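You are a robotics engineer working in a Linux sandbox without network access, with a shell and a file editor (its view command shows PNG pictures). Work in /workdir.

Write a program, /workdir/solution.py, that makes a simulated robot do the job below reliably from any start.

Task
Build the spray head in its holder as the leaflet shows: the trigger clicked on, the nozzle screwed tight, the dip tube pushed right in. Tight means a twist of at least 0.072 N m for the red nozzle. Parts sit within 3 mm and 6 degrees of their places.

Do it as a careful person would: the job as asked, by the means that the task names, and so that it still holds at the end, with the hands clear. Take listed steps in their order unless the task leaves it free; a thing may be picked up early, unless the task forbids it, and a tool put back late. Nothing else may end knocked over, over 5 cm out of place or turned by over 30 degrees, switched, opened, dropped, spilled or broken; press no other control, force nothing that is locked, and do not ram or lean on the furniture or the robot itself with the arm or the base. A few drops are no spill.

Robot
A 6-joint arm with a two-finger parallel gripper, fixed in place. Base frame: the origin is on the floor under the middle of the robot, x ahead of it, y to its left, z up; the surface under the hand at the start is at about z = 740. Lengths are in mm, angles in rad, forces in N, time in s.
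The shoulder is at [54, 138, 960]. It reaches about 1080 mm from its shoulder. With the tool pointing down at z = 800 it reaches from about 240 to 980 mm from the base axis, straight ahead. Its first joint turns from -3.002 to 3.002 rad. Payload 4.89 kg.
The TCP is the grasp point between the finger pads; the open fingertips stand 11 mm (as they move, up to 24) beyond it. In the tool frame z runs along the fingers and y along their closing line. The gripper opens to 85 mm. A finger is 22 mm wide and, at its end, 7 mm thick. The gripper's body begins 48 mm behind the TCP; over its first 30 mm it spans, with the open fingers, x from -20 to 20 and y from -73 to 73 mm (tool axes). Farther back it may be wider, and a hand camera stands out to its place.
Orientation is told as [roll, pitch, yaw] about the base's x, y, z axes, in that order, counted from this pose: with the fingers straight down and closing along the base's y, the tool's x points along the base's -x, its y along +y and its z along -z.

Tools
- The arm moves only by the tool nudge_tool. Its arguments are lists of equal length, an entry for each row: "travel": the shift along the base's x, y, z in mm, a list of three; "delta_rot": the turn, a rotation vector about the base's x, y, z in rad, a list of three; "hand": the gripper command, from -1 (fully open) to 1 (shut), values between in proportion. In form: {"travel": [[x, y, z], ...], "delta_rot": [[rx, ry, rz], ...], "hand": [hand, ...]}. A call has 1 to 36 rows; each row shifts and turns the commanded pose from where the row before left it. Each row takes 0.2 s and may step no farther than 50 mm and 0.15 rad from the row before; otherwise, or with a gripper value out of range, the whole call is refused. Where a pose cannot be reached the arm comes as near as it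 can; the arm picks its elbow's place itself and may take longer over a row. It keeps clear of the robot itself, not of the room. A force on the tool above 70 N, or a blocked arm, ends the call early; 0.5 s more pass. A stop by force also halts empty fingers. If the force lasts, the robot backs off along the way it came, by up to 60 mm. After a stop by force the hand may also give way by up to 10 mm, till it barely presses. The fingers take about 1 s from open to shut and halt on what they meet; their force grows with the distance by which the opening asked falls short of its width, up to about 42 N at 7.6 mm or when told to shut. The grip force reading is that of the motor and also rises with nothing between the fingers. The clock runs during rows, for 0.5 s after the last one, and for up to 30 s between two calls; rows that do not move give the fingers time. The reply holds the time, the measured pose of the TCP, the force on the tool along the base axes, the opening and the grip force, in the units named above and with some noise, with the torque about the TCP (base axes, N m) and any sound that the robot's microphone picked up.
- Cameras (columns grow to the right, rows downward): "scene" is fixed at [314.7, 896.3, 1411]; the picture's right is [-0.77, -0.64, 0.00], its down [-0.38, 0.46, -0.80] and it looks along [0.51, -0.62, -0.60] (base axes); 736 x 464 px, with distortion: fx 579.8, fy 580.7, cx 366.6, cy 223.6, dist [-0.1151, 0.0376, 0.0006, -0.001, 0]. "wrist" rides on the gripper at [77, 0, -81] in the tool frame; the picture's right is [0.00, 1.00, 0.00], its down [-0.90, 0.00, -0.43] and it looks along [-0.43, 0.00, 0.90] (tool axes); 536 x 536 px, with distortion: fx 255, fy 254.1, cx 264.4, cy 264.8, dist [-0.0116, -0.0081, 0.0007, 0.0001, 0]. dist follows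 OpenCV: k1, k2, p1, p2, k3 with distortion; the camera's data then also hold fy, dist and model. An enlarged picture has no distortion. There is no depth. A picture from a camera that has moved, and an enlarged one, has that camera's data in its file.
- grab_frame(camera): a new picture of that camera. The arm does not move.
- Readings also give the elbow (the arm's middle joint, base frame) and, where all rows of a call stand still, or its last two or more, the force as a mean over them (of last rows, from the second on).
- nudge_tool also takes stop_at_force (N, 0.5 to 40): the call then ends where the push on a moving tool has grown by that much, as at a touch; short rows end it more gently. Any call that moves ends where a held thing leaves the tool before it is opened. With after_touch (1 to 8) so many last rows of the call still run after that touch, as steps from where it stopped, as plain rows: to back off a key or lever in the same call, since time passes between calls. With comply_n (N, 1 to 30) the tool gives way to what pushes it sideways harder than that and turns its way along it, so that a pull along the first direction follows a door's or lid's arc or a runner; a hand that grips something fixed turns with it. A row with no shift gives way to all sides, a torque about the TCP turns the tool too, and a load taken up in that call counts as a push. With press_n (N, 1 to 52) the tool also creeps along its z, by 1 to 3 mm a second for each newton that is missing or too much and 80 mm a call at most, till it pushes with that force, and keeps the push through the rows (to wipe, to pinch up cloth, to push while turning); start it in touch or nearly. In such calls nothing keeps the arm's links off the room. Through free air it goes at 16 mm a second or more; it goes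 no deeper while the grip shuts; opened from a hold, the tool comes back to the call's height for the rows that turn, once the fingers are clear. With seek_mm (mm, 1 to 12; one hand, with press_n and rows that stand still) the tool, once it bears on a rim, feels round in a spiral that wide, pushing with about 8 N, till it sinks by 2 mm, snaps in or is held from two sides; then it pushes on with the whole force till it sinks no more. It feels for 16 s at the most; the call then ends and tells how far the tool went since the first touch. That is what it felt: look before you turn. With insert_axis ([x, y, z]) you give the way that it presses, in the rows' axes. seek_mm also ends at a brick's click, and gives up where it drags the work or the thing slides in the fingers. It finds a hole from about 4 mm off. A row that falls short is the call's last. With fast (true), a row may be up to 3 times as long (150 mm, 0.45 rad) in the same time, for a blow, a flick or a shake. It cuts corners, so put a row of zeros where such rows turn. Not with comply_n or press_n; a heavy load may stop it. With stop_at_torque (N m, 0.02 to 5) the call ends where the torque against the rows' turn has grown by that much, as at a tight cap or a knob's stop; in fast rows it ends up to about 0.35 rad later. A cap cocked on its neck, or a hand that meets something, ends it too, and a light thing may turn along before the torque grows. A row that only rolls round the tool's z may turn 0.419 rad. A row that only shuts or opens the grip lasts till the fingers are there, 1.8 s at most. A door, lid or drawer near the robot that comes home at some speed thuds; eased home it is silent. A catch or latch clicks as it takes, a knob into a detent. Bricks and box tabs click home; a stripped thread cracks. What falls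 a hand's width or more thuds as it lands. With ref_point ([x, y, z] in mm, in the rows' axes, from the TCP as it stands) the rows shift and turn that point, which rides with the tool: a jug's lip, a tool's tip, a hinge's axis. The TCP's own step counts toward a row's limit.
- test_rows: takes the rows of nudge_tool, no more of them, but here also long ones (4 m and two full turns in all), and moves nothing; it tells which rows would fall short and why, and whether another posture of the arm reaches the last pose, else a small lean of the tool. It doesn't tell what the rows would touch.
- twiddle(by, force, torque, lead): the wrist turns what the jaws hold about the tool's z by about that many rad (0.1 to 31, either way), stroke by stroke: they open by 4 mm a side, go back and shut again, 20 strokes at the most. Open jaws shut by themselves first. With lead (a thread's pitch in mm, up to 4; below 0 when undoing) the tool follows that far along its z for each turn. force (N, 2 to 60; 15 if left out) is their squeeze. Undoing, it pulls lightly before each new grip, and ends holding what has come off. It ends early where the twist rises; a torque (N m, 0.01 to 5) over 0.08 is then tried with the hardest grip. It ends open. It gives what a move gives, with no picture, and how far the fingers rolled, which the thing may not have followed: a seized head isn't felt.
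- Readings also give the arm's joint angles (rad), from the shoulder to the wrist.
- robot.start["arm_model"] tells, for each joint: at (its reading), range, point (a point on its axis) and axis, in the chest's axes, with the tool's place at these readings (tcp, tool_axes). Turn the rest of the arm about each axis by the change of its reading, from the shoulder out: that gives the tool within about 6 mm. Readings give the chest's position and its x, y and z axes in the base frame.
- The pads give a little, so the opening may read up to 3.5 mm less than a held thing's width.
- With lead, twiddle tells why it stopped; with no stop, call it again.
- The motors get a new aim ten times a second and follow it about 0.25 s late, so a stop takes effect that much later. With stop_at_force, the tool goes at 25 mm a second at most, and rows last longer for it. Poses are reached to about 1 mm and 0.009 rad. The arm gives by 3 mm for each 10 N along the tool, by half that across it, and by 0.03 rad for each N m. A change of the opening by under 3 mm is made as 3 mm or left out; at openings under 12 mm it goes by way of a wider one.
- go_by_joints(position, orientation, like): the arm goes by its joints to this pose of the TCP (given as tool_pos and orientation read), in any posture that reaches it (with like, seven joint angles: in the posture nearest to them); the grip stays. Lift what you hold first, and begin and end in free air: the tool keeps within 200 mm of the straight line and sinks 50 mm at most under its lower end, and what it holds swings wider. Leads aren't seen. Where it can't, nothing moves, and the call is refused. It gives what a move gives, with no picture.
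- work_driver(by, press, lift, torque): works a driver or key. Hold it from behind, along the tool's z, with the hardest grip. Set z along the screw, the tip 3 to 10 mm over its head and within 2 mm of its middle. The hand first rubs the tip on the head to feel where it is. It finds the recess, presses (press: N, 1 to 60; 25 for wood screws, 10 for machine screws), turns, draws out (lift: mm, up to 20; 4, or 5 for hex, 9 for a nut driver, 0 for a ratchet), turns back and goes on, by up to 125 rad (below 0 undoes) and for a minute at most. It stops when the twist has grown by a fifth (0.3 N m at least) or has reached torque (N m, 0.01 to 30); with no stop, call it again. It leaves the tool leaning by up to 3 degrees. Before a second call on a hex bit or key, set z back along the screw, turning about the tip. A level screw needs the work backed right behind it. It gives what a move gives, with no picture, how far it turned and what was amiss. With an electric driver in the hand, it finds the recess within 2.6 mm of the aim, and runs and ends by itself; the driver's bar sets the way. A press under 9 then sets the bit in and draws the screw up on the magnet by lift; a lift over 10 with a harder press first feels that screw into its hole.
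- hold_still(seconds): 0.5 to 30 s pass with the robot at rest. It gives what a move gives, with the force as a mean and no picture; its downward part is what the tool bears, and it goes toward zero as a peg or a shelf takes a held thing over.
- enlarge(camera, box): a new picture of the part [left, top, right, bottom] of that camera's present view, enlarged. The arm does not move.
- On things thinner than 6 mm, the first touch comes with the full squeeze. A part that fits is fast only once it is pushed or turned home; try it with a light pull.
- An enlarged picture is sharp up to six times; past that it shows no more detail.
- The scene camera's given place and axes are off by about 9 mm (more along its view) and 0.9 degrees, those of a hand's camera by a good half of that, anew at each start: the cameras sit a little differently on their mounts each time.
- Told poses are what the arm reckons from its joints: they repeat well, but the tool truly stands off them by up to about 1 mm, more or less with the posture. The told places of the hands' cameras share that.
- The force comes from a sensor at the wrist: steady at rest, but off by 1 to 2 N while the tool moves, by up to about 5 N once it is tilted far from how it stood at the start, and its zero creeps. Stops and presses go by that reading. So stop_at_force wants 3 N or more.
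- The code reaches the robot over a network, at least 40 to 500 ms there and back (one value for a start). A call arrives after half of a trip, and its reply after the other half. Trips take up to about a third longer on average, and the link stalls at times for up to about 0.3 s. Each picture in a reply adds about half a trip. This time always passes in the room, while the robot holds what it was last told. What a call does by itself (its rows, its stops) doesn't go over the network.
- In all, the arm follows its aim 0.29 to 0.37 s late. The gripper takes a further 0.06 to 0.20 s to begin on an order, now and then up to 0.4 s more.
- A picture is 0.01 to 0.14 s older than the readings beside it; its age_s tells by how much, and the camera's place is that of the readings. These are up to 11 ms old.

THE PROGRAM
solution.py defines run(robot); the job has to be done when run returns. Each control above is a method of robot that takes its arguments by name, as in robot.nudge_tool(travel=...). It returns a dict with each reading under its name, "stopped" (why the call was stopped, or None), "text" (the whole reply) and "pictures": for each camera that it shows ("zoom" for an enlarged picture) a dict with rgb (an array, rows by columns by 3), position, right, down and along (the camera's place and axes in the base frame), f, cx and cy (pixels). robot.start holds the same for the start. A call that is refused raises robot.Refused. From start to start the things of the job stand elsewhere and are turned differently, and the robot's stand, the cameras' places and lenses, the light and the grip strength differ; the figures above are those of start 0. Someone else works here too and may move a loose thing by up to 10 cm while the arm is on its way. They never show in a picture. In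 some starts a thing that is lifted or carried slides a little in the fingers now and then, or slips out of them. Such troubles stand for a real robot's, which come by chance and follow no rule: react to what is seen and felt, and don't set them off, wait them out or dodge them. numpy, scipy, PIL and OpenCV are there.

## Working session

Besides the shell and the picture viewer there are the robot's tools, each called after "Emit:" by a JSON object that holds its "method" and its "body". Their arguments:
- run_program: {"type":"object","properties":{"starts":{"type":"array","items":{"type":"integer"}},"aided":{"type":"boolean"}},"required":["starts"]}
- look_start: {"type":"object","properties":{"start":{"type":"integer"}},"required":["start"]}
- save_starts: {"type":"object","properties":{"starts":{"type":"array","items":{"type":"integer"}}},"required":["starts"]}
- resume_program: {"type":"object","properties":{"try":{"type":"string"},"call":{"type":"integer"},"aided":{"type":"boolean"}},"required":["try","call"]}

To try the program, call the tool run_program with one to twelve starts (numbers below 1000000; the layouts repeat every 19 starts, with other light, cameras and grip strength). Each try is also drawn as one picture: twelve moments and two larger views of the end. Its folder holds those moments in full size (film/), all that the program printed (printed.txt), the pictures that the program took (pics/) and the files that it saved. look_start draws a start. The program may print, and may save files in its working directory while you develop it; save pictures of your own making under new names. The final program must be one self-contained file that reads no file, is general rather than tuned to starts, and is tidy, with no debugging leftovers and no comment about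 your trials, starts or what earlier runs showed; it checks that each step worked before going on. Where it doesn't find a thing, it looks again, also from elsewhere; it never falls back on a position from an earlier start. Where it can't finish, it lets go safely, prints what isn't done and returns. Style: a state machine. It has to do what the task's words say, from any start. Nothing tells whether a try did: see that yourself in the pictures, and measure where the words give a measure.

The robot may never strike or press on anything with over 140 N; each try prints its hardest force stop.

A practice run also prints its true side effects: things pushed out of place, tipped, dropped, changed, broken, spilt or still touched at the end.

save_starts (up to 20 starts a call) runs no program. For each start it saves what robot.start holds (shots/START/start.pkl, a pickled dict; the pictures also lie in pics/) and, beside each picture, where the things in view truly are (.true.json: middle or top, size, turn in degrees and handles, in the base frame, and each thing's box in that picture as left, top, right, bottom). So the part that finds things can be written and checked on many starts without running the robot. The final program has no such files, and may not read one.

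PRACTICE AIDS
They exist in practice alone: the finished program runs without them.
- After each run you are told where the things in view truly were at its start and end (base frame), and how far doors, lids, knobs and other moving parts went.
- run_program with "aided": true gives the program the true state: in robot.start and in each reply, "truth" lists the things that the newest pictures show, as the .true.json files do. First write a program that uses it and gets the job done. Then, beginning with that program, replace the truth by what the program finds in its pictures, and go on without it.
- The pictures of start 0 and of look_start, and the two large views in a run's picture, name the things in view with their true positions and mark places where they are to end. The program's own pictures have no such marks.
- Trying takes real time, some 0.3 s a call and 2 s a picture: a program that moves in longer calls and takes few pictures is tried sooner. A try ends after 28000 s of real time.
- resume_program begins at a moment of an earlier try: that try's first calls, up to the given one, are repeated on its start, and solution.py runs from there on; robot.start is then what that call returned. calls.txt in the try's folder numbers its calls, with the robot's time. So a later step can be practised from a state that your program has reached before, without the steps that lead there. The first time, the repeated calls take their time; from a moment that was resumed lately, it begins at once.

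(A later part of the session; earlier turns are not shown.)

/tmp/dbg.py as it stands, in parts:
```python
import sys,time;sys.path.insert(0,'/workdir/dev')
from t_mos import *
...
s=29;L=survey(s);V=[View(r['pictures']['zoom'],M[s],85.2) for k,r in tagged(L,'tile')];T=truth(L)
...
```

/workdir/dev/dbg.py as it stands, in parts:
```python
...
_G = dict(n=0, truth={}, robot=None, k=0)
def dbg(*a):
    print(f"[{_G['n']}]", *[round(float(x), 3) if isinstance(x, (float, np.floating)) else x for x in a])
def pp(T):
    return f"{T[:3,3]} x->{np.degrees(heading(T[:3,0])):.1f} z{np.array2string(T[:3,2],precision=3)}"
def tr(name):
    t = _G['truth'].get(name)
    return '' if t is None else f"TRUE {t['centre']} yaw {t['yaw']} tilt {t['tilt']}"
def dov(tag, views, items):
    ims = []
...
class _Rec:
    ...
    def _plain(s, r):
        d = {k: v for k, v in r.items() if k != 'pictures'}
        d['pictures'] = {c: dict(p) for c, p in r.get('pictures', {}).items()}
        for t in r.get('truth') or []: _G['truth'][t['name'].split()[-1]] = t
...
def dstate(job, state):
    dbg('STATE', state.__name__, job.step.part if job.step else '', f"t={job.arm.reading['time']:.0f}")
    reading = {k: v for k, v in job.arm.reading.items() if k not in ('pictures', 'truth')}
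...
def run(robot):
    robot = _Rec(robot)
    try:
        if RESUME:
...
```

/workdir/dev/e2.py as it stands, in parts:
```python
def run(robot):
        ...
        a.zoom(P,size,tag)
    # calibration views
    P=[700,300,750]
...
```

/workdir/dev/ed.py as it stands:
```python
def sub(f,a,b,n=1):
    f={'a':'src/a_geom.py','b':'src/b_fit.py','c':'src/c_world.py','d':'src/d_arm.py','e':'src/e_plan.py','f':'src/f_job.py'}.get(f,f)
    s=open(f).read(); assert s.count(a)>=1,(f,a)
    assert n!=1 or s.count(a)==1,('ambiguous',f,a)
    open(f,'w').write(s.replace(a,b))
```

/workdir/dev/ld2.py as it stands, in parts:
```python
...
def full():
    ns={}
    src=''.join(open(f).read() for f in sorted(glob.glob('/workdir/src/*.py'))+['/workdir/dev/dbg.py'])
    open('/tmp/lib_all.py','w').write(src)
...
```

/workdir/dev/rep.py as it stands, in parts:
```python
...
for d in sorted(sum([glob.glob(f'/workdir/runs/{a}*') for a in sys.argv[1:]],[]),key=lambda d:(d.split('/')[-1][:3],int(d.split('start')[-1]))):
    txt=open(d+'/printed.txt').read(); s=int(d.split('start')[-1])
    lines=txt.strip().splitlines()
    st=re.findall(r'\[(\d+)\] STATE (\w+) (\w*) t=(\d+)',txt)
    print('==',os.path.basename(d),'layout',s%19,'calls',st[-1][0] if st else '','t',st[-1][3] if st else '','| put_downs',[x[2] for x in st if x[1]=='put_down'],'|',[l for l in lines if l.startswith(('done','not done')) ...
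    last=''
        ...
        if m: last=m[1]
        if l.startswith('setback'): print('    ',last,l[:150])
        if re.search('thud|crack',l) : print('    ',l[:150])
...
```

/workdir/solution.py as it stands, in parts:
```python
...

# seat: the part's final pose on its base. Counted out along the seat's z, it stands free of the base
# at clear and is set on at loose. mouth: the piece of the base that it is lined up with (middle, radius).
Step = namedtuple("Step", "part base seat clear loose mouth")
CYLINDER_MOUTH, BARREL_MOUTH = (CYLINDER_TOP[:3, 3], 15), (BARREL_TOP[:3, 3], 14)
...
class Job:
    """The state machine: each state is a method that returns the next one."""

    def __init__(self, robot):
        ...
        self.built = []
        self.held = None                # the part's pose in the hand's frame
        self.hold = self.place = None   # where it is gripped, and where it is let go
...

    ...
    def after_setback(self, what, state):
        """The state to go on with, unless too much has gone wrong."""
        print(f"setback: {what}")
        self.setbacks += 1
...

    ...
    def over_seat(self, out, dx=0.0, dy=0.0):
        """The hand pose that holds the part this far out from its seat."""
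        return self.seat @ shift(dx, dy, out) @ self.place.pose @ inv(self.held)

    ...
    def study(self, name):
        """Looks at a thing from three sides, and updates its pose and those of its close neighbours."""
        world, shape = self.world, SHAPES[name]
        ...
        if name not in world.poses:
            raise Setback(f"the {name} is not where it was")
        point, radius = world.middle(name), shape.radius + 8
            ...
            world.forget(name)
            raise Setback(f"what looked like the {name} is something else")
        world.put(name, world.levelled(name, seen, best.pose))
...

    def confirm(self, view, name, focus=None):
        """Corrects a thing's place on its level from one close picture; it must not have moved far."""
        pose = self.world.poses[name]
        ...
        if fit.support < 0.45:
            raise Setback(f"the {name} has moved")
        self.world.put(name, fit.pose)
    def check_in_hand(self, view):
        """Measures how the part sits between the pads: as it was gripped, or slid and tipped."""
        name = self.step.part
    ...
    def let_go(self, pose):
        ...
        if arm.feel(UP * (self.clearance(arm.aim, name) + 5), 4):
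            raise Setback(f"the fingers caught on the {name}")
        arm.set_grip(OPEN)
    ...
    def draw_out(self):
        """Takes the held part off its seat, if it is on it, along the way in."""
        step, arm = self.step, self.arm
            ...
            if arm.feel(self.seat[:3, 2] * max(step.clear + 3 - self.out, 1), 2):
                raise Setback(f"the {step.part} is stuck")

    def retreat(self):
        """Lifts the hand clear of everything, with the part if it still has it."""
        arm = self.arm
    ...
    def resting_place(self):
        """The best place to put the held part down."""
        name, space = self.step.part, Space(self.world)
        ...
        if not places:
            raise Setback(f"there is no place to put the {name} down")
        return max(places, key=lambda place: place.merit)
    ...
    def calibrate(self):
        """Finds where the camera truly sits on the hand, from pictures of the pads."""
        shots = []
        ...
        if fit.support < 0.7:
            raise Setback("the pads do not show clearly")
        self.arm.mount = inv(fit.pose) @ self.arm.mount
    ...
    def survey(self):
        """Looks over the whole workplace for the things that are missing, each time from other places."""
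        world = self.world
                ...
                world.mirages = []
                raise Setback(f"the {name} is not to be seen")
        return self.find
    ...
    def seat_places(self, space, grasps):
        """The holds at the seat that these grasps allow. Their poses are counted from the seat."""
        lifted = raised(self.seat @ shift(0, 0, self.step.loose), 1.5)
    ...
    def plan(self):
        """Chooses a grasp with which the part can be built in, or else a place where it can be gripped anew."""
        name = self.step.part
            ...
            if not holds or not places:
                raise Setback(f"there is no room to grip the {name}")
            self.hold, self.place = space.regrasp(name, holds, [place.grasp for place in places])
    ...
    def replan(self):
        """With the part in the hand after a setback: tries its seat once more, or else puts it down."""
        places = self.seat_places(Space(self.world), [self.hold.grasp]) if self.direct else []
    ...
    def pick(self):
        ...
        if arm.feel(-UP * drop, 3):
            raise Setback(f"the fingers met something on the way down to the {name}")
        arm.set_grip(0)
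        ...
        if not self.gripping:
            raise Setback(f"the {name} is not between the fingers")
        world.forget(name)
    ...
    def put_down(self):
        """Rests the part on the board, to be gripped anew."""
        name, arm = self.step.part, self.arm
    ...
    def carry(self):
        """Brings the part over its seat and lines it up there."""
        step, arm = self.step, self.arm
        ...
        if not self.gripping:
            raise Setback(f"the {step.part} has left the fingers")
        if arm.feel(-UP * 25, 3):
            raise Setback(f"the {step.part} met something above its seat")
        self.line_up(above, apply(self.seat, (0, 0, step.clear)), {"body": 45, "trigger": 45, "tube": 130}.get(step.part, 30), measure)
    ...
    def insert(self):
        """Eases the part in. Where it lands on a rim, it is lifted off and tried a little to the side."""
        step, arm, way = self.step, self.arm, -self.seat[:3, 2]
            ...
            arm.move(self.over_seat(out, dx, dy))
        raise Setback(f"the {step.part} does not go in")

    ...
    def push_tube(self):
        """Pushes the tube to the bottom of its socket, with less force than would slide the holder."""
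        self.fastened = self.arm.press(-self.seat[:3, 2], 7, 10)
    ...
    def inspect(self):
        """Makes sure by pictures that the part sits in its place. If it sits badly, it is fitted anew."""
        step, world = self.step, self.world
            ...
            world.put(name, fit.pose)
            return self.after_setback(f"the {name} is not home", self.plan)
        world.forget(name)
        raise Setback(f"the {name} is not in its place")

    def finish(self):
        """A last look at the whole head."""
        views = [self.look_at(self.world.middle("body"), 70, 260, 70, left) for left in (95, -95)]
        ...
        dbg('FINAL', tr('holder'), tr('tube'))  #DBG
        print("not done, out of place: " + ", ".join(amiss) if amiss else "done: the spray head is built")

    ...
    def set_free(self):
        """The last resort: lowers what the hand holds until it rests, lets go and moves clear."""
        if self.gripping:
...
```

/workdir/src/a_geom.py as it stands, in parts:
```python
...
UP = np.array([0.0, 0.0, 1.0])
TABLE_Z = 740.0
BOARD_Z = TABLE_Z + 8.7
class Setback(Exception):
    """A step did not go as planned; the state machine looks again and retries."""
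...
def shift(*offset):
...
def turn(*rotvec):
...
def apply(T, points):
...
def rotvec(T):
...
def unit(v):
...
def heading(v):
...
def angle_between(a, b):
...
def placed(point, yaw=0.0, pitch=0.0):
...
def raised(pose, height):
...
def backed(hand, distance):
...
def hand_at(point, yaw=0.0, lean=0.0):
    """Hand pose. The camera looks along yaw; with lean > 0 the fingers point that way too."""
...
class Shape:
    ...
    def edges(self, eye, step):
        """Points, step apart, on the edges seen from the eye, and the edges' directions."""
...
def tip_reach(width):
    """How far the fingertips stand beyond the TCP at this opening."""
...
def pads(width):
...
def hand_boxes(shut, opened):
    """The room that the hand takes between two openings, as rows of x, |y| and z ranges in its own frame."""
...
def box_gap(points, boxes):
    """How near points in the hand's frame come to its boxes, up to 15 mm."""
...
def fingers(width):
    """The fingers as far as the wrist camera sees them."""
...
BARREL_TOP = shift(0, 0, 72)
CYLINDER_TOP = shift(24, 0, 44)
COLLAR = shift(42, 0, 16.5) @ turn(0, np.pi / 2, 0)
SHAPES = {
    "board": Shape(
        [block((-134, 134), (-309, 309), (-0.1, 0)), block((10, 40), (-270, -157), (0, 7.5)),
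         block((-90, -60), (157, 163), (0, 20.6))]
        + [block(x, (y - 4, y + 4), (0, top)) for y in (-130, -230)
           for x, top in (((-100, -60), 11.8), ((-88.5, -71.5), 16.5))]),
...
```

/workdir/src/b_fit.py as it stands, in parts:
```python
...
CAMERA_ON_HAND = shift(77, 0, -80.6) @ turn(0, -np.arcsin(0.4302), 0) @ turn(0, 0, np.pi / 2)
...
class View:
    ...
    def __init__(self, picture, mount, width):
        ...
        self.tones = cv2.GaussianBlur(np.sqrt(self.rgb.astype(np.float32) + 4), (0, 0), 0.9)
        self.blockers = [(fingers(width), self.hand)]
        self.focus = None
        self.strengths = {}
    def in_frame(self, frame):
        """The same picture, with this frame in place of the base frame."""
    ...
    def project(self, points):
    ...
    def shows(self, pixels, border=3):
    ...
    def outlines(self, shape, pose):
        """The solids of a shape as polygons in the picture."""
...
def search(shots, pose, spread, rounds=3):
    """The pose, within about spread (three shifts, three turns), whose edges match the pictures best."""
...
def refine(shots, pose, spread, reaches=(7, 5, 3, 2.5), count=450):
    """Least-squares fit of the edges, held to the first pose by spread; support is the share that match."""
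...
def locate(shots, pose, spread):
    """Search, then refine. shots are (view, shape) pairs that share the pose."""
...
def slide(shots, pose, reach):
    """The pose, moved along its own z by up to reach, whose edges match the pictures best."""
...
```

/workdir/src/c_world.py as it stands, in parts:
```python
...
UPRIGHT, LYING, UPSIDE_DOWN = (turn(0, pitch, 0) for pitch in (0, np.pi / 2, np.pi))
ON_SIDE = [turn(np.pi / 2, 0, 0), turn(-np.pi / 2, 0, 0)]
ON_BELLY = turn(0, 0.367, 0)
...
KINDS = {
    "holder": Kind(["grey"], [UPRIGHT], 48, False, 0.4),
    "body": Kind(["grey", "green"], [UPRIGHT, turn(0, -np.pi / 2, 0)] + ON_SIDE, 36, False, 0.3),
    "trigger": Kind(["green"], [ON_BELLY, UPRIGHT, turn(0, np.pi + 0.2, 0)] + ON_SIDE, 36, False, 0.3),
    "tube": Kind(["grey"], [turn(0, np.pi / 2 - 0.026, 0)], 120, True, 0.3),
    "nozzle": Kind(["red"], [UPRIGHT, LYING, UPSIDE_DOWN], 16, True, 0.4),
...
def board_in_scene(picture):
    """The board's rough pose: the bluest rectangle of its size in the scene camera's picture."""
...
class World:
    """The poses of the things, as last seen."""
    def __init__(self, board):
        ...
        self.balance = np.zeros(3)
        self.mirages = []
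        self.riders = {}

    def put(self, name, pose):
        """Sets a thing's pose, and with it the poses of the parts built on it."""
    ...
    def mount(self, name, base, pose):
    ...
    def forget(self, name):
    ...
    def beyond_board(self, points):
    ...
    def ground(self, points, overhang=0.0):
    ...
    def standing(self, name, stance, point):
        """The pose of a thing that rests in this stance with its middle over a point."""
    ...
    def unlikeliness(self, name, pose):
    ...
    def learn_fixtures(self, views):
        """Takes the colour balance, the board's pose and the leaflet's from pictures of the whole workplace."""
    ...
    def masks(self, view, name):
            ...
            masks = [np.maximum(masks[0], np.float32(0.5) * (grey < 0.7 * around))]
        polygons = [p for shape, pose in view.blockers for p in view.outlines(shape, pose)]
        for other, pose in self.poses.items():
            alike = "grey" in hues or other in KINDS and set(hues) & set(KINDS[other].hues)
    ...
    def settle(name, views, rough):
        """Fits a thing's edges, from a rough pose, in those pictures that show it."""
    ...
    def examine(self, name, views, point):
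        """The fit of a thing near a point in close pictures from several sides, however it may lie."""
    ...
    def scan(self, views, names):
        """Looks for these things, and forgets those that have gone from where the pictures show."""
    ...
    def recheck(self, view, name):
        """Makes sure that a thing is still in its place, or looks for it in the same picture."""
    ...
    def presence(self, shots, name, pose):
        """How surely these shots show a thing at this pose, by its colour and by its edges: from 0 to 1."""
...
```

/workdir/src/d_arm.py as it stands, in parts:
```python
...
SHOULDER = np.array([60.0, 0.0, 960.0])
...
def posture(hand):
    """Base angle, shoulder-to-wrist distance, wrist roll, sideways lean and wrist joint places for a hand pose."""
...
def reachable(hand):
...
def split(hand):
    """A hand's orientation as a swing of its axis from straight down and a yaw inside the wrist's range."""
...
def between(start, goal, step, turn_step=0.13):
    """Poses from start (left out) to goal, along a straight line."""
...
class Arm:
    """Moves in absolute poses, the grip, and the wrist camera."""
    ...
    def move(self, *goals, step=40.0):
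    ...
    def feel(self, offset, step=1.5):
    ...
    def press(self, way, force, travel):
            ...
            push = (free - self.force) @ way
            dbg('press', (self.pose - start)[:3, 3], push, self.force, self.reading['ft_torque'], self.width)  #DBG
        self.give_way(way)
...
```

View /workdir/start0/pics/000_scene.png

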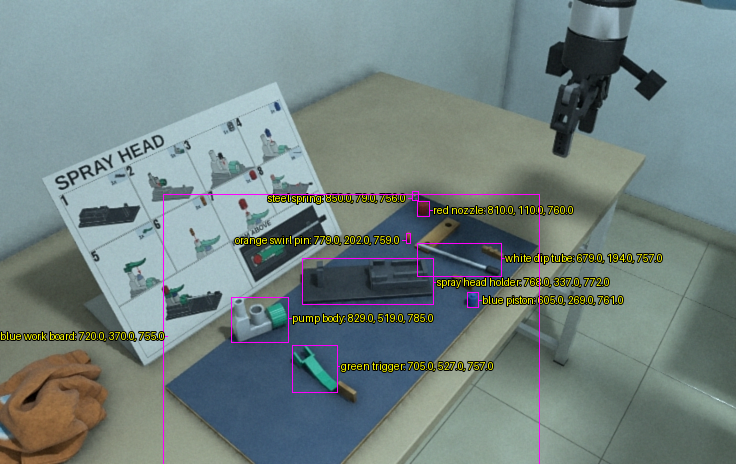

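```bash
cd /workdir; grep -h "gripped\|twiddled" runs/022_start4[3-9]/printed.txt | head -40; grep -h "in hand" runs/022_start4[3-5]/printed.txt | head -50; ls runs/022_start43 | head -8; ls runs/022_start43/pics | head -5; head -20 runs/022_start43/calls.txt; cat runs/022_start43/pics/$(ls runs/022_start43/pics | grep zoom | grep json | head -1)
```

```text
[38] gripped 24.0 31.9 [-0.1  0.1  0.1] [0.03, -0.01, 0.02]
[72] gripped 11.6 31.3 [ 0.9 -0.1  2.2] [-0.1, 0.06, 0.12]
[95] gripped 12.4 31.9 [ 0.4 -0.1 -0.3] [0.02, 0.05, 0.0]
[128] gripped 15.2 31.5 [-0.1  0.5  0.2] [-0.06, 0.0, 0.02]
[161] gripped 22.8 31.5 [ 0.2 -0.1  0. ] [0.03, 0.04, 0.01]
[210] gripped 8.0 31.4 [ 1.2  0.  -0.2] [-0.02, 0.15, -0.15]
[233] gripped 8.0 31.6 [ 0.8 -0.1  0.3] [0.02, 0.11, 0.0]
[300] gripped 21.2 31.7 [1.3 0.3 5. ] [-0.07, 0.11, 0.04]
[323] gripped 20.8 31.7 [ 0.8 -0.1 -0.2] [0.02, 0.13, 0.02]
[333] twiddled {'stopped': 'the twist at the wrist rose to the torque asked for', 'heard': None, 'fingers rolled': 12.846, 'strokes': 7, 'width': 31.6}
[358] gripped 6.0 30.5 [ 0.5 -0.2  0.3] [0.04, 0.08, 0.01]
[381] gripped 6.0 30.5 [ 0.4 -0.3 -0.2] [0.05, 0.07, 0.03]
[38] gripped 24.0 37.9 [ 0.  -0.3 -0.7] [0.03, 0.01, 0.03]
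[71] gripped 12.0 38.2 [ 0.3 -0.7 -0.1] [0.11, 0.05, 0.02]
[99] gripped 12.0 37.7 [ 0.4 -0.7 -0.2] [0.09, 0.07, 0.01]
[130] gripped 15.2 38.0 [ 0.6  0.  -0.4] [-0.01, 0.08, 0.03]
[173] gripped 22.7 37.9 [-0.1 -0.7 -0.2] [0.11, -0.01, 0.01]
[219] gripped 8.0 38.0 [ 0.  -0.2 -0.1] [0.02, 0.01, 0.04]
[251] gripped 20.8 37.4 [ 0.4 -0.6  0.5] [0.09, 0.05, 0.02]
[261] twiddled {'stopped': 'the twist at the wrist rose to the torque asked for', 'heard': None, 'fingers rolled': 12.881, 'strokes': 7, 'width': 32.0}
[284] gripped 6.1 36.6 [-0.1 -0.1  0.6] [0.03, 0.0, 0.02]
[309] gripped 6.1 36.4 [-0.2 -0.6 -0.2] [0.08, -0.05, 0.01]
[38] gripped 14.8 37.2 [-0.2  1.7 -0.9] [0.03, -0.15, -0.03]
[61] gripped 24.0 36.8 [ 0.4 -0.2  0.5] [0.03, 0.07, -0.01]
[96] gripped 12.4 37.4 [-0.2 -0.1  0.5] [-0.01, -0.01, -0.01]
[129] gripped 15.1 36.7 [ 0.1 -0.3  0.7] [-0.01, 0.01, -0.02]
[179] gripped 22.8 36.5 [0.3 0.6 0.1] [-0.07, 0.04, -0.02]
[226] gripped 23.2 36.4 [0.4 0.5 0.2] [-0.09, 0.08, 0.03]
[273] gripped 22.8 36.5 [0.5 0.2 0.2] [-0.01, 0.06, 0.02]
[320] gripped 23.2 37.0 [0.2 0.4 0. ] [-0.05, 0.0, 0.01]
[377] gripped 7.9 36.8 [0.2 0.5 0.7] [-0.06, 0.02, 0.0]
[421] gripped 20.8 36.4 [0.2 0.3 0.5] [-0.03, 0.02, 0.0]
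[433] twiddled {'stopped': 'the twist at the wrist rose to the torque asked for', 'heard': None, 'fingers rolled': 12.601, 'strokes': 7, 'width': 31.6}
[456] gripped 6.0 35.6 [0.1 0.3 0. ] [-0.01, 0.01, -0.01]
[40] gripped 24.0 30.7 [0.2 0.1 0.5] [-0.01, 0.02, 0.01]
[74] gripped 12.1 30.6 [ 0.1 -0.5  1.2] [0.06, 0.01, 0.0]
[109] gripped 15.1 31.0 [0.5 0.1 0.9] [-0.02, 0.06, 0.01]
[137] gripped 15.1 30.9 [ 0.4 -0.1  0.5] [0.02, 0.07, 0.0]
[173] gripped 14.8 31.2 [ 0.1 -0.9  0.1] [0.11, 0.0, -0.03]
[196] gripped 23.1 30.9 [-0.3 -1.1  0.4] [0.15, -0.06, -0.06]
[42] in hand body 0.84 [-1.27  0.06  0.  ] [ 0.    0.   -0.01]
[42] in hand body 0.81 [-2.4  -0.01  2.06] [-0.01  0.04 -0.01]
[99] in hand spring 0.87 [ 0.06  0.14 -0.  ] [-0.01  0.    0.  ]
[99] in hand spring 0.72 [ 1.75 -0.01 -2.73] [-0.01 -0.02  0.01]
[132] in hand piston 0.85 [-0.66  0.06  0.  ] [-0.01  0.    0.01]
[132] in hand piston 0.91 [-1.55  0.15  0.87] [-0.01 -0.02 -0.  ]
[165] in hand trigger 0.77 [-0.54  0.02  0.  ] [ 0.  0. -0.]
[165] in hand trigger 0.8 [-1.26  0.03  0.83] [0.   0.03 0.  ]
[237] in hand pin 0.79 [ 0.09 -0.16  0.  ] [0.01 0.   0.02]
[237] in hand pin 0.64 [ 2.49 -0.37  7.31] [ 0.01 -0.17 -0.  ]
[327] in hand nozzle 0.94 [-1.08  0.02 -0.  ] [-0.01  0.    0.01]
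[327] in hand nozzle 0.94 [-0.98  0.01 -0.1 ] [-0.01  0.    0.  ]
[387] in hand tube 0.73 [-0.61  0.08  0.  ] [-0. -0. -0.]
[387] in hand tube 0.73 [0.18 0.07 1.15] [ 0.01 -0.02 -0.  ]
[42] in hand body 0.75 [-0.76  0.16  0.  ] [ 0.01  0.   -0.  ]
[42] in hand body 0.86 [-2.07  0.04  0.84] [0.01 0.06 0.  ]
[103] in hand spring 0.71 [-0.56  0.15  0.  ] [-0.01 -0.    0.01]
[103] in hand spring 0.75 [ 1.93 -0.21 -3.2 ] [-0.   -0.03 -0.  ]
[145] in hand piston 0.82 [ 0.01  0.01 -0.  ] [-0.01 -0.   -0.01]
[145] in hand piston 0.8 [-0.14  0.13 -0.09] [-0.02 -0.02 -0.01]
[177] in hand trigger 0.76 [-0.39  0.18  0.  ] [ 0.   -0.   -0.01]
[177] in hand trigger 0.8 [ 0.06 -0.12 -1.07] [-0.01 -0.03 -0.  ]
[223] in hand pin 0.79 [-0.27  0.39  0.  ] [-0.01  0.    0.02]
[223] in hand pin 0.66 [2.44 0.15 9.38] [-0.   -0.2  -0.02]
[255] in hand nozzle 0.75 [-0.41  0.02 -0.  ] [0.   0.   0.02]
[255] in hand nozzle 0.94 [ 0.26 -0.   -1.07] [-0.   -0.   -0.02]
[315] in hand tube 0.8 [-0.72  0.06 -0.  ] [-0.  0. -0.]
[315] in hand tube 0.58 [0.   0.12 1.19] [ 0.01 -0.02  0.  ]
[65] in hand body 0.36 [1.14 0.19 0.  ] [0.01 0.   0.01]
[65] in hand body 0.92 [ 1.36 -0.08  3.21] [-0.   -0.07 -0.  ]
[67] in hand body 0.92 [ 0.01 -0.03  0.  ] [-0. -0. -0.]
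[67] in hand body 0.94 [ 0.03 -0.03 -0.02] [-0.  0. -0.]
[100] in hand spring 0.69 [1.1  0.05 0.  ] [-0.01  0.   -0.01]
[100] in hand spring 0.66 [6.82 0.22 3.96] [ 0.01 -0.05  0.01]
[133] in hand piston 0.66 [ 0.61 -0.14  0.  ] [-0.01 -0.    0.01]
[133] in hand piston 0.68 [-0.87  0.1   1.51] [-0.02 -0.03 -0.02]
[183] in hand trigger 0.78 [-0.41 -0.1   0.  ] [ 0. -0. -0.]
[183] in hand trigger 0.83 [-1.3   0.04  1.77] [ 0.01 -0.03 -0.  ]
[194] in hand trigger 0.82 [0.01 0.01 0.  ] [0. 0. 0.]
[194] in hand trigger 0.88 [-0.4   0.03  0.88] [ 0.01 -0.01 -0.  ]
[230] in hand trigger 0.76 [ 0.34 -0.27  0.  ] [-0.01  0.   -0.  ]
[230] in hand trigger 0.84 [-0.6  -0.15  2.15] [-0.01 -0.02 -0.01]
[241] in hand trigger 0.68 [0.05 0.06 0.  ] [-0.  0. -0.]
[241] in hand trigger 0.84 [-0.41  0.09  1.13] [ 0.   -0.01 -0.  ]
[277] in hand trigger 0.76 [ 0.05 -0.13  0.  ] [-0.01 -0.   -0.  ]
[277] in hand trigger 0.83 [-0.64 -0.02  1.75] [-0.01 -0.01 -0.  ]
[288] in hand trigger 0.8 [ 0.   -0.05  0.  ] [0. 0. 0.]
[288] in hand trigger 0.8 [-0.14  0.    0.74] [-0.01  0.01  0.  ]
[324] in hand trigger 0.61 [ 2.34 -0.22  0.  ] [ 0.    0.   -0.01]
[324] in hand trigger 0.74 [0.71 0.07 3.63] [ 0.01 -0.06 -0.  ]
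calls.txt
film
film.png
log.pkl
ov001_24_holder.jpg
ov002_31_body.jpg
ov003_34_confirmbody.jpg
ov004_42_handbody.jpg
000_scene.json
000_scene.png
000_wrist.json
000_wrist.png
002_zoom.json
1 1.9 s nudge_tool
2 2.0 s enlarge
3 3.8 s nudge_tool
4 3.9 s enlarge
5 5.9 s nudge_tool
6 10.6 s nudge_tool
7 10.7 s enlarge
8 13.2 s nudge_tool
9 13.3 s enlarge
10 15.9 s nudge_tool
11 16.0 s enlarge
12 18.2 s nudge_tool
13 18.3 s enlarge
14 20.9 s nudge_tool
15 21.0 s enlarge
16 23.6 s nudge_tool
17 23.7 s enlarge
18 53.5 s nudge_tool
19 53.6 s enlarge
20 54.3 s enlarge
{"position": [74.5, 473.8, 1120.0], "right": [0.0006, 1.0, -0.0016], "down": [0.9023, 0.0002, 0.431], "along": [0.431, -0.0017, -0.9023], "f": 482.9, "cx": 267.8, "cy": 139.2, "age_s": 0.019}
```

```bash
cd /workdir; python3 dev/rep.py 022_start4[3-9]; sed -n '/\[179\]/,/\[345\]/p' runs/022_start45/printed.txt | cut -c1-190 | grep -v "scan\|confirm\|line up" | head -120
```

```text
== 022_start43 layout 5 calls 408 t 787 | put_downs ['spring', 'pin', 'nozzle', 'tube'] | ['done: the spray head is built']
     262 setback: the fingers met something on the way down to the nozzle
     279 setback: the fingers met something on the way down to the nozzle
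     off: body[0 0 0] spring[-1 -2 0] piston[-1 0 0] trigger[0 0 0] pin[-1 0 0] nozzle[-1 0 0] tube[0 1 0]
== 022_start44 layout 6 calls 337 t 610 | put_downs ['tube'] | ['done: the spray head is built']
     73 setback: a move fell short (stopped in row 4: the held thing left the tool; the commanded pose is now the measured one)
     131 setback: the piston met something above its seat
     off: body[0 0 0] spring[-2 -1 0] piston[0 0 0] trigger[ 0 -1 0] pin[-1 0 0] nozzle[-1 0 0] tube[ 1 -1 0]
== 022_start45 layout 7 calls 483 t 1068 | put_downs ['body', 'trigger', 'trigger', 'trigger'] | ['done: the spray head is built']
     154 setback: there is no room to grip the trigger
     163 setback: there is no room to grip the trigger
     183 setback: the body has moved
     194 setback: the body has moved
     230 setback: the body has moved
     241 setback: the body has moved
     277 setback: the body has moved
     288 setback: the body has moved
     405 setback: the nozzle has moved
     off: body[-1 1 0] spring[-1 0 0] piston[-1 1 0] trigger[0 1 0] pin[-1 1 0] nozzle[-1 1 0] tube[0 1 0]
== 022_start46 layout 8 calls 762 t 1625 | put_downs ['trigger', 'nozzle', 'nozzle', 'tube', 'tube', 'tube', 'tube', 'tube', 'tube'] | ['not done: tube']
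     111 setback: a move fell short (stopped in row 6: the held thing left the tool; the commanded pose is now the measured one)
     366 setback: the tube met something above its seat
     387 setback: the tube met something above its seat
     431 setback: the tube met something above its seat
     448 setback: the tube met something above its seat
     490 setback: the tube met something above its seat
     507 setback: the tube met something above its seat
     [542]   TEXT heard: thud
     542 setback: a move fell short (stopped in row 11: the held thing left the tool; the commanded pose is now the measured one)
     572 setback: the tube met something above its seat
     596 setback: the tube met something above its seat
     641 setback: the tube met something above its seat
     661 setback: the tube met something above its seat
     702 setback: the tube met something above its seat
     719 setback: the tube met something above its seat
     759 setback: the tube met something above its seat
     off: body[0 1 0] spring[-1 1 0] piston[0 1 0] trigger[0 0 0] pin[1 0 0] nozzle[0 0 0] tube[ -95 -111 -35]
== 022_start47 layout 9 calls 299 t 456 | put_downs [] | ['not done: trigger, pin, nozzle, tube']
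     66 setback: there is no room to grip the spring
     83 setback: the fingers met something on the way down to the spring
     96 setback: there is no room to grip the spring
     107 setback: there is no room to grip the spring
     118 setback: there is no room to grip the spring
     129 setback: there is no room to grip the spring
     140 setback: there is no room to grip the spring
     151 setback: there is no room to grip the spring
     162 setback: there is no room to grip the spring
     173 setback: there is no room to grip the spring
     255 setback: the trigger is not between the fingers
     272 setback: there is no room to grip the trigger
     281 setback: there is no room to grip the trigger
     290 setback: there is no room to grip the trigger
     299 setback: there is no room to grip the trigger
     off: body[ 0 -1 0] spring[0 1 0] piston[0 0 0] trigger[-106  3 -75] pin[271 -98 -82] nozzle[418  2 -84] tube[ 220 -176 -24]
== 022_start48 layout 10 calls 458 t 829 | put_downs ['spring', 'nozzle', 'nozzle', 'nozzle'] | ['done: the spray head is built']
     89 setback: the fingers met something on the way down to the spring
     197 setback: a move fell short (stopped in row 5: the held thing left the tool; the commanded pose is now the measured one)
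     324 setback: a move fell short (stopped in row 6: the held thing left the tool; the commanded pose is now the measured one)
     off: body[0 1 0] spring[1 1 0] piston[0 2 0] trigger[0 1 0] pin[0 1 0] nozzle[0 1 0] tube[0 0 0]
== 022_start49 layout 11 calls 315 t 646 | put_downs ['nozzle', 'nozzle'] | ['done: the spray head is built']
     off: body[-1 0 0] spring[-1 -1 0] piston[-1 0 0] trigger[0 1 0] pin[-1 0 0] nozzle[-1 0 0] tube[0 1 0]
[179] gripped 22.8 36.5 [0.3 0.6 0.1] [-0.07, 0.04, -0.02]
[180] STATE carry trigger t=382
[183] in hand trigger 0.78 [-0.41 -0.1   0.  ] [ 0. -0. -0.]
[183] in hand trigger 0.83 [-1.3   0.04  1.77] [ 0.01 -0.03 -0.  ]
setback: the body has moved
[183] STATE recover trigger t=389
[184] STATE find trigger t=393
[191] study holder [] ['0.89/1.00/-0.0', '0.44/1.00/-0.0', '0.89/1.00/-0.0', '0.44/1.00/-0.0', '0.90/1.00/0.2']
[191]   levelled [790.79 420.14 749.03] x->-89.8 z[-0.  0.  1.] middle [790.79 420.14 771.93] TRUE [790.0, 420.0, 772.0] yaw -90.0 tilt 0
[191] STATE replan trigger t=404
[191] STATE carry trigger t=404
[194] in hand trigger 0.82 [0.01 0.01 0.  ] [0. 0. 0.]
[194] in hand trigger 0.88 [-0.4   0.03  0.88] [ 0.01 -0.01 -0.  ]
setback: the body has moved
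[194] STATE recover trigger t=415
[195] STATE find trigger t=418
[202] study holder [] ['0.87/1.00/-0.0', '0.42/1.00/-0.0', '0.87/1.00/-0.0', '0.43/1.00/-0.0', '0.88/1.00/0.3']
[202]   levelled [790.67 420.19 748.95] x->-89.7 z[-0.  0.  1.] middle [790.67 420.19 771.85] TRUE [790.0, 420.0, 772.0] yaw -90.0 tilt 0
[202] STATE replan trigger t=429
[202] STATE put_down trigger t=429
[205]   stopped: stopped in row 7: the force on the tool changed by as much as was asked; the commanded pose now lies on the row's line, as far along as the tool got
[207] put down [-0.08  0.33  5.79]
[210] STATE find trigger t=451
[219] study trigger ['tube'] ['0.81/0.93/1.9', '0.50/-0.97/-3.1', '0.68/0.94/1.2', '0.49/-0.98/-2.7', '0.81/0.93/1.9', '0.81/0.93/1.9', '0.81/0.93/1.9']
[219]   levelled [752.84 235.63 751.59] x->180.0 z[-0.363  0.003  0.932] middle [727.82 235.67 757.94] TRUE [727.0, 235.0, 757.0] yaw 180.0 tilt 21
[219] STATE plan trigger t=462
[219] plan True 1 5.808 32.2 [750.28 235.7  780.2 ] x->180.0 z[ 0.363 -0.003 -0.932] 3.508 [-8.   -0.   27.58] x->0.0 z[ 0. -0. -1.]
[219] STATE pick trigger t=462
[226] gripped 23.2 36.4 [0.4 0.5 0.2] [-0.09, 0.08, 0.03]
[227] STATE carry trigger t=483
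[230] in hand trigger 0.76 [ 0.34 -0.27  0.  ] [-0.01  0.   -0.  ]
[230] in hand trigger 0.84 [-0.6  -0.15  2.15] [-0.01 -0.02 -0.01]
setback: the body has moved
[230] STATE recover trigger t=491
[231] STATE find trigger t=495
[238] study holder [] ['0.90/1.00/-0.0', '0.45/1.00/-0.0', '0.90/1.00/-0.0', '0.45/1.00/-0.0', '0.92/1.00/0.2']
[238]   levelled [790.83 419.95 749.11] x->-89.8 z[-0.  0.  1.] middle [790.83 419.95 772.01] TRUE [790.0, 420.0, 772.0] yaw -90.0 tilt 0
[238] STATE replan trigger t=505
[238] STATE carry trigger t=505
[241] in hand trigger 0.68 [0.05 0.06 0.  ] [-0.  0. -0.]
[241] in hand trigger 0.84 [-0.41  0.09  1.13] [ 0.   -0.01 -0.  ]
setback: the body has moved
[241] STATE recover trigger t=516
[242] STATE find trigger t=520
[249] study holder [] ['0.88/1.00/-0.0', '0.43/1.00/-0.0', '0.88/1.00/-0.0', '0.43/1.00/-0.0', '0.86/1.00/0.4']
[249]   levelled [790.81 420.18 749.05] x->-89.7 z[-0.  0.  1.] middle [790.81 420.18 771.95] TRUE [790.0, 420.0, 772.0] yaw -90.0 tilt 0
[249] STATE replan trigger t=531
[249] STATE put_down trigger t=531
[252]   stopped: stopped in row 11: the force on the tool changed by as much as was asked; the commanded pose now lies on the row's line, as far along as the tool got
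[254] put down [ 0.09 -0.44  1.23]
[257] STATE find trigger t=553
[266] study trigger ['tube'] ['0.81/0.93/1.7', '0.52/-0.99/-3.1', '0.70/0.94/0.2', '0.48/-0.97/-3.6', '0.82/0.93/1.7', '0.68/0.95/-0.1', '0.82/0.93/1.7']
[266]   levelled [750.8  234.98 751.34] x->179.9 z[-0.363  0.001  0.932] middle [725.78 235.05 757.68] TRUE [725.0, 235.0, 757.0] yaw 180.0 tilt 21
[266] STATE plan trigger t=563
[266] plan True 1 5.806 32.2 [748.23 235.01 779.95] x->179.9 z[ 0.363 -0.001 -0.932] 3.508 [-8.   -0.   27.58] x->0.0 z[ 0.  0. -1.]
[266] STATE pick trigger t=563
[273] gripped 22.8 36.5 [0.5 0.2 0.2] [-0.01, 0.06, 0.02]
[274] STATE carry trigger t=585
[277] in hand trigger 0.76 [ 0.05 -0.13  0.  ] [-0.01 -0.   -0.  ]
[277] in hand trigger 0.83 [-0.64 -0.02  1.75] [-0.01 -0.01 -0.  ]
setback: the body has moved
[277] STATE recover trigger t=593
[278] STATE find trigger t=597
[285] study holder [] ['0.87/1.00/-0.0', '0.44/1.00/-0.0', '0.86/1.00/-0.0', '0.44/1.00/-0.0', '0.88/1.00/0.3']
[285]   levelled [790.88 420.08 749.31] x->-89.6 z[-0.  0.  1.] middle [790.88 420.08 772.21] TRUE [790.0, 420.0, 772.0] yaw -90.0 tilt 0
[285] STATE replan trigger t=608
[285] STATE carry trigger t=608
[288] in hand trigger 0.8 [ 0.   -0.05  0.  ] [0. 0. 0.]
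[288] in hand trigger 0.8 [-0.14  0.    0.74] [-0.01  0.01  0.  ]
setback: the body has moved
[288] STATE recover trigger t=618
[289] STATE find trigger t=622
[296] study holder [] ['0.89/1.00/-0.0', '0.43/1.00/-0.0', '0.90/1.00/-0.0', '0.43/1.00/-0.0', '0.90/1.00/0.6']
[296]   levelled [790.81 419.96 748.96] x->-89.7 z[-0.  0.  1.] middle [790.81 419.96 771.86] TRUE [790.0, 420.0, 772.0] yaw -90.0 tilt 0
[296] STATE replan trigger t=632
[296] STATE put_down trigger t=632
[299]   stopped: stopped in row 9: the force on the tool changed by as much as was asked; the commanded pose now lies on the row's line, as far along as the tool got
[301] put down [-0.08 -0.38  3.83]
[304] STATE find trigger t=654
[313] study trigger ['tube'] ['0.78/0.93/1.4', '0.49/-0.99/-3.7', '0.77/0.93/1.4', '0.50/-0.99/-4.4', '0.77/0.93/1.4', '0.67/0.95/0.1', '0.77/0.93/1.4']
[313]   levelled [752.19 235.17 751.09] x->-179.4 z[-0.362  0.003  0.932] middle [727.18 235.   757.46] TRUE [727.0, 235.0, 757.0] yaw -180.0 tilt 21
[313] STATE plan trigger t=664
[313] plan True 1 5.816 32.2 [749.65 235.33 779.7 ] x->-179.4 z[ 0.362 -0.003 -0.932] 3.508 [-8.    0.   27.58] x->0.0 z[ 0.  0. -1.]
[313] STATE pick trigger t=664
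[320] gripped 23.2 37.0 [0.2 0.4 0. ] [-0.05, 0.0, 0.01]
[321] STATE carry trigger t=685
[324] in hand trigger 0.61 [ 2.34 -0.22  0.  ] [ 0.    0.   -0.01]
[324] in hand trigger 0.74 [0.71 0.07 3.63] [ 0.01 -0.06 -0.  ]
[326] in hand trigger 0.79 [ 0.01 -0.01  0.  ] [-0.01  0.    0.  ]
[326] in hand trigger 0.75 [0.01 0.01 0.07] [-0.  0.  0.]
[328] STATE insert trigger t=701
[330]   stopped: stopped in row 24: the force on the tool changed by as much as was asked; the commanded pose now lies on the row's line, as far along as the tool got
[332] insert 0 0 True out 10.684 [0.3 0.4 3.1]
[335]   stopped: stopped in row 8: the force on the tool changed by as much as was asked; the commanded pose now lies on the row's line, as far along as the tool got
[337] insert 0 0.7 True out 10.677 [0.2 0.1 2.8]
[341] insert 0 -0.7 True out 1.175 [0.3 0.3 1.9]
[341] STATE click_trigger trigger t=726
[342] press [ 0.   0.1 -0.4] 2.201 [0.1 0.2 4.1] [0.1, 0.1, -0.02] 22.8
[343] press [ 0.2  0.  -0.6] 3.703 [-0.2 -0.1  5.6] [0.09, 0.1, -0.03] 22.8
[344] press [ 0.5  0.1 -1. ] 5.802 [0.  0.  7.7] [0.08, 0.19, -0.07] 22.8
[345] press [ 0.4 -0.2 -1.2] 8.602 [-0.1  0.  10.5] [0.19, 0.16, -0.08] 22.8
```

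```bash
cd /workdir; cat > src/e_plan.py <<'EOF'


# ---------------------------------------------------------------- grasps and free room

# hand: its pose in the part's frame; fits: whether the part can be built in while held like this;
# flaw: how much less firm it is than a grip in the middle of the pads.
Grasp = namedtuple("Grasp", "hand width fits flaw")
Hold = namedtuple("Hold", "merit pose grasp opening")
SPINS = np.arange(24) * np.pi / 12

# Stances from which a part topples into its first one.
TOPPLING = {"trigger": [turn(0.8, 0, 0) @ ON_BELLY, turn(-0.8, 0, 0) @ ON_BELLY, turn(0, 1.64, 0)]}


def leaning(lean, spin=0.0):
    return turn(0, 0, spin) @ turn(0, -lean, 0)


def pinches(point, width, frame=UPRIGHT, depth=0.0, offsets=(0,), fits=False):
    """Grasps that come down a frame's z and close along its y, with the fingertips at a depth beyond a point.

    There are two (the camera on either side) for each offset of the pads from that point.
    """
    hand = shift(*point) @ frame @ backed(hand_at((0, 0, 0)), tip_reach(width) - depth)
    return [Grasp(hand @ shift(offset, 0, 0) @ turn(0, 0, side), width, fits and not offset, 1.5 * bool(offset))
            for offset in offsets for side in (0, np.pi)]


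def round_grasps(name, length, depth):
    """From above, slanted (to stand it up or lay it down), across and end to end. length: of its thick piece."""
    radius, _, height = SHAPES[name].corners.max(0)
    top, width = (0, 0, length - depth), 2 * radius
    slant, reach, aside = min(9.4, length - 8.8), min(radius - 1.6, 5), length / 2 + 3
    return (pinches(top, width, offsets=(0, 7.5, -7.5), fits=True)[::2]
            + pinches(top, width, leaning(0.35))
            + pinches((radius - 9.2, 0, slant), width, leaning(np.pi / 4))
            + pinches((radius - 9.2, 0, length - slant), width, leaning(3 * np.pi / 4))
            + pinches((0, 0, length / 2), width, leaning(np.pi / 2), reach, (0, aside, -aside))
            + pinches((0, 0, height / 2), height, leaning(np.pi / 2) @ turn(0, 0, np.pi / 2), reach, (0, 8, -8)))


def possible(name, grasps):
    """Those grasps in which nothing but the pads touches the part."""
    return [grasp for grasp in grasps
            if box_gap(apply(inv(grasp.hand), SHAPES[name].skin), hand_boxes(grasp.width + 1, grasp.width + 6)) > 0]


GRASPS = {name: possible(name, sum(groups, [])) for name, groups in {
    "body": [pinches((-3, 0, 20), 24, leaning(lean), fits=abs(lean) < 0.4) for lean in np.arange(-8, 8) * 0.39]
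    + [pinches((0, 0, 54), 15, leaning(lean, spin)) for lean in (0.4, 0.8, 1.57, 2.2) for spin in SPINS[::2]],
    "spring": [round_grasps("spring", 13.6, 6)],
    "piston": [round_grasps("piston", 18, 4.5)],
    "trigger": [pinches((-8, 0, 4), 23.2, leaning(lean), fits=True) for lean in (0, 0.18, 0.367)]
    + [pinches((-8, 0, 6.6), 23.2, leaning(lean), 2) for lean in (-0.3, 0.9, 1.57, 2.9, 3.34, 3.8)]
    + [pinches((-7, 0, 5), 23.2, leaning(2.49))]
    + [pinches((x, 0, 14.8), 15, leaning(lean), 4) for x in (17, 27) for lean in (-0.2, 0.3, 0.8)]
    + [pinches((x, 0, z), 5.2, leaning(slope) @ side, -1.5)
       for x, z, slope in ((17, 14.8, 0.01), (37.2, 17.4, 0.26)) for side in ON_SIDE],
    "pin": [round_grasps("pin", 20, 4.2)],
    "nozzle": [round_grasps("nozzle", 22, 13)],
    "tube": [pinches((0, 0, z), 6, leaning(np.pi / 2), 3, fits=z == 49) for z in (49, 25, 37, 62, 76, 93, 110)],
}.items()}


def likenesses(name, pose):
    """The poses in which a part looks the same."""
    if not KINDS[name].is_round:
        return [pose]
    axis = pose[:3, 2]
    ends = [placed(pose[:3, 3], heading(axis), angle_between(axis, UP))]
    if name in ("spring", "pin"):
        ends.append(ends[0] @ shift(*2 * SHAPES[name].middle) @ turn(np.pi, 0, 0))
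    return [end @ turn(0, 0, spin) for end in ends for spin in (SPINS if abs(axis[2]) > 0.5 else [0])]


class Space:
    """The free room between the known things, leaving out the one that is to be handled."""

    def __init__(self, world, without=None):
        self.world = world
        points = np.concatenate([apply(pose, SHAPES[name].skin[::4 if name == "leaflet" else 1])
                                 for name, pose in world.poses.items() if name != without])
        self.points = points[points[:, 2] > world.ground(points) + 0.5]

    def over_ground(self, hand, boxes):
        corners = boxes[:, list(product((0, 1), (2, 3), (4, 5)))].reshape(-1, 3)
        corners = apply(hand, np.r_[corners, corners * (1, -1, 1)])
        return (corners[:, 2] - self.world.ground(corners, 2)).min()

    def gap(self, hand, boxes):
        """How near the hand and the wrist come to the things, up to 15 mm."""
        joints = posture(hand).joints
        tall = self.points[self.points[:, 2] > joints[:, 2].min() - 80]
        wrist = min(norm(tall[:, None] - joints, axis=2).min(initial=80), joints[:, 2].min() - BOARD_Z) - 65
        return min(box_gap(apply(inv(hand), self.points), boxes), wrist)

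    def standoff(self, hand, opening):
        """How far the hand must back off along its axis to stand in free air, and be free to rise from there."""
        boxes = hand_boxes(0, opening)
        for distance in range(15, 100, 4):
            if all(self.gap(raised(backed(hand, distance), height), boxes) > 9 for height in (0, 20, 45)):
                return distance
        return 100

    def best_hold(self, poses, grasp, least, sink):
        """The pose at which the hand has most room for this grasp and for coming and going, or None.

        least is the room that will do, and sink how far the fingertips may reach into the ground.
        """
        best = None
        for pose in poses:
            hand = pose @ grasp.hand
            if not (reachable(hand) and reachable(raised(hand, 30)) and reachable(backed(hand, 30))):
                continue
            arm, lean = posture(hand), angle_between(hand[:3, 2], -UP)
            snags = sum(norm((hand - snag)[:3, 3]) < 8 and norm((hand - snag)[:3, :3]) < 0.3 for snag in self.world.snags)
            ease = -grasp.flaw - 0.5 * abs(arm.roll) - 3 * lean - max(0, arm.stretch - 790) / 10 - 3 * snags
            ways = [backed(hand, distance) for distance in (0, 7, 16, 30, 55)]
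            ways += [raised(hand, height) for height in (10, 25) if lean > 0.1]
            for spare in (9, 5.5):
                opening = max(grasp.width + spare, 13)
                boxes, room = hand_boxes(grasp.width, opening), min(spare, 7)
                enough = max(least, best.merit - ease if best else least)
                if room < enough or self.over_ground(hand, boxes) < -sink:
                    continue
                for way in ways:
                    room = min(room, self.gap(way, boxes)) if room >= enough else room
                if room >= enough:
                    best = Hold(room + ease, pose, grasp, opening)
        return best

    def holds(self, poses, grasps, least=2.0, sink=0.3):
        """The holds that these grasps allow, the best first."""
        holds = [self.best_hold(poses, grasp, least, sink) for grasp in grasps]
        return sorted(filter(None, holds), key=lambda hold: -hold.merit)

    def route(self, start, goal, boxes):
        """Waypoints that go up, across and down, as low as is clear."""
        least = 35 if norm((goal - start)[:2, 3]) > 40 else 8
        for level in np.arange(min(start[2, 3], goal[2, 3]), 1100, 12):
            ends = [raised(pose, max(0, level - pose[2, 3])) for pose in (start, goal)]
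            for middle in ([], [self.detour(*ends)]):
                way = [ends[0]] + middle + [ends[1]]
                poses = [ends[0]] + [pose for a, b in zip(way, way[1:]) for pose in between(a, b, 15)]
                if (all(posture(pose).stretch < 813 and self.over_ground(pose, boxes) > least for pose in poses)
                        and all(self.gap(pose, boxes) > 9 for pose in poses)):
                    return [pose for pose, before in zip(way + [goal], [start] + way) if not np.allclose(pose, before)]
        raise Setback("there is no clear way")

    @staticmethod
    def detour(start, goal):
        """A pose half way, drawn toward the robot."""
        poses = [start] + between(start, goal, 15)
        middle = poses[len(poses) // 2]
        return shift(*unit((SHOULDER - middle[:3, 3]) * (1, 1, 0)) * 90) @ middle

    def viewpoint(self, point, height, back, left, boxes):
        """A hand pose from which the camera sees a point; it backs toward the robot as far as need be."""
        yaw = heading(point - SHOULDER) - 0.15
        for more, lean in product(range(0, 300, 15), (0, 0.15, 0.3, 0.45, 0.6)):
            hand = hand_at((0, 0, 0), yaw, lean)
            eye = apply(placed((*point[:2], BOARD_Z), yaw), (-back - more, left, height))
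            hand[:3, 3] = eye - apply(hand, CAMERA_ON_HAND[:3, 3])
            across, down, along = apply(inv(hand @ CAMERA_ON_HAND), point)
            if (-0.62 < down / along < 0.05 and abs(across) < 0.55 * along and reachable(hand)
                    and self.over_ground(hand, boxes) > 40 and self.gap(hand, boxes) > 14):
                return hand
        raise Setback("there is no place to look from")

    def resting_poses(self, name, near):
        """Poses in which a part could rest on the board, with room round it and within easy reach."""
        kind, shape = KINDS[name], SHAPES[name]
        things = cKDTree(self.points[self.points[:, 2] > BOARD_Z + 1, :2])
        grid = [(x, y, 0) for x in range(-90, 91, 15) for y in range(-260, 261, 15)]
        spots = apply(self.world.poses["board"], grid)
        merit = (np.minimum(things.query(spots[:, :2])[0], 85) - 0.05 * norm(spots - near, axis=1)
                 - 0.5 * (norm(spots[:, :2], axis=1) - 780).clip(0) - 0.5 * (self.world.beyond_board(spots) + 70).clip(0))
        chosen, poses = [], []
        for spot in spots[np.argsort(-merit)]:
            if len(chosen) < 4 and all(norm(spot - other) > 60 for other in chosen):
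                chosen.append(spot)
        for spot, stance in product(chosen, kind.stances[:2 if kind.is_round else 1]):
            for yaw in SPINS[:1] if kind.is_round and stance is UPRIGHT else SPINS[::2]:
                pose = self.world.standing(name, turn(0, 0, yaw) @ stance, spot)
                points = apply(pose, shape.skin[::5])
                if things.query(points[:, :2])[0].min() > 12 and self.world.beyond_board(points).max() < -10:
                    poses.append(pose)
        return poses

    def releases(self, name, pose, grasp):
        """The holds at which this grasp can let a part go so that it comes to rest at a pose."""
        middle, yaw = apply(pose, SHAPES[name].middle), turn(0, 0, heading(pose[:3, 0]))
        tipped = [self.world.standing(name, yaw @ stance, middle) for stance in TOPPLING.get(name, [])]
        return (self.holds(likenesses(name, pose), [grasp], sink=3.5)
                or [hold._replace(merit=hold.merit - 3) for hold in self.holds(tipped, [grasp])])

    def regrasp(self, name, holds, wanted):
        """One of the holds and a place to put the part down, on the way to one of the wanted grasps."""
        poses = self.resting_poses(name, holds[0].pose[:3, 3])
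        for _ in range(3):
            useful = [(hold.merit, pose) for pose in poses for hold in self.holds(likenesses(name, pose), wanted)[:1]]
            useful = sorted(useful, key=lambda entry: -entry[0])[:16]
            options = [(hold.merit + place.merit + merit, hold, place) for hold in holds[:12]
                       for merit, pose in useful for place in self.releases(name, pose, hold.grasp)]
            if options:
                return max(options, key=lambda option: option[0])[1:]
            wanted = [grasp for grasp in GRASPS[name] if any(self.releases(name, pose, grasp) for _, pose in useful[:5])]
        raise Setback(f"there is no way to turn the {name} round")
EOF
python3 - <<'EOF'
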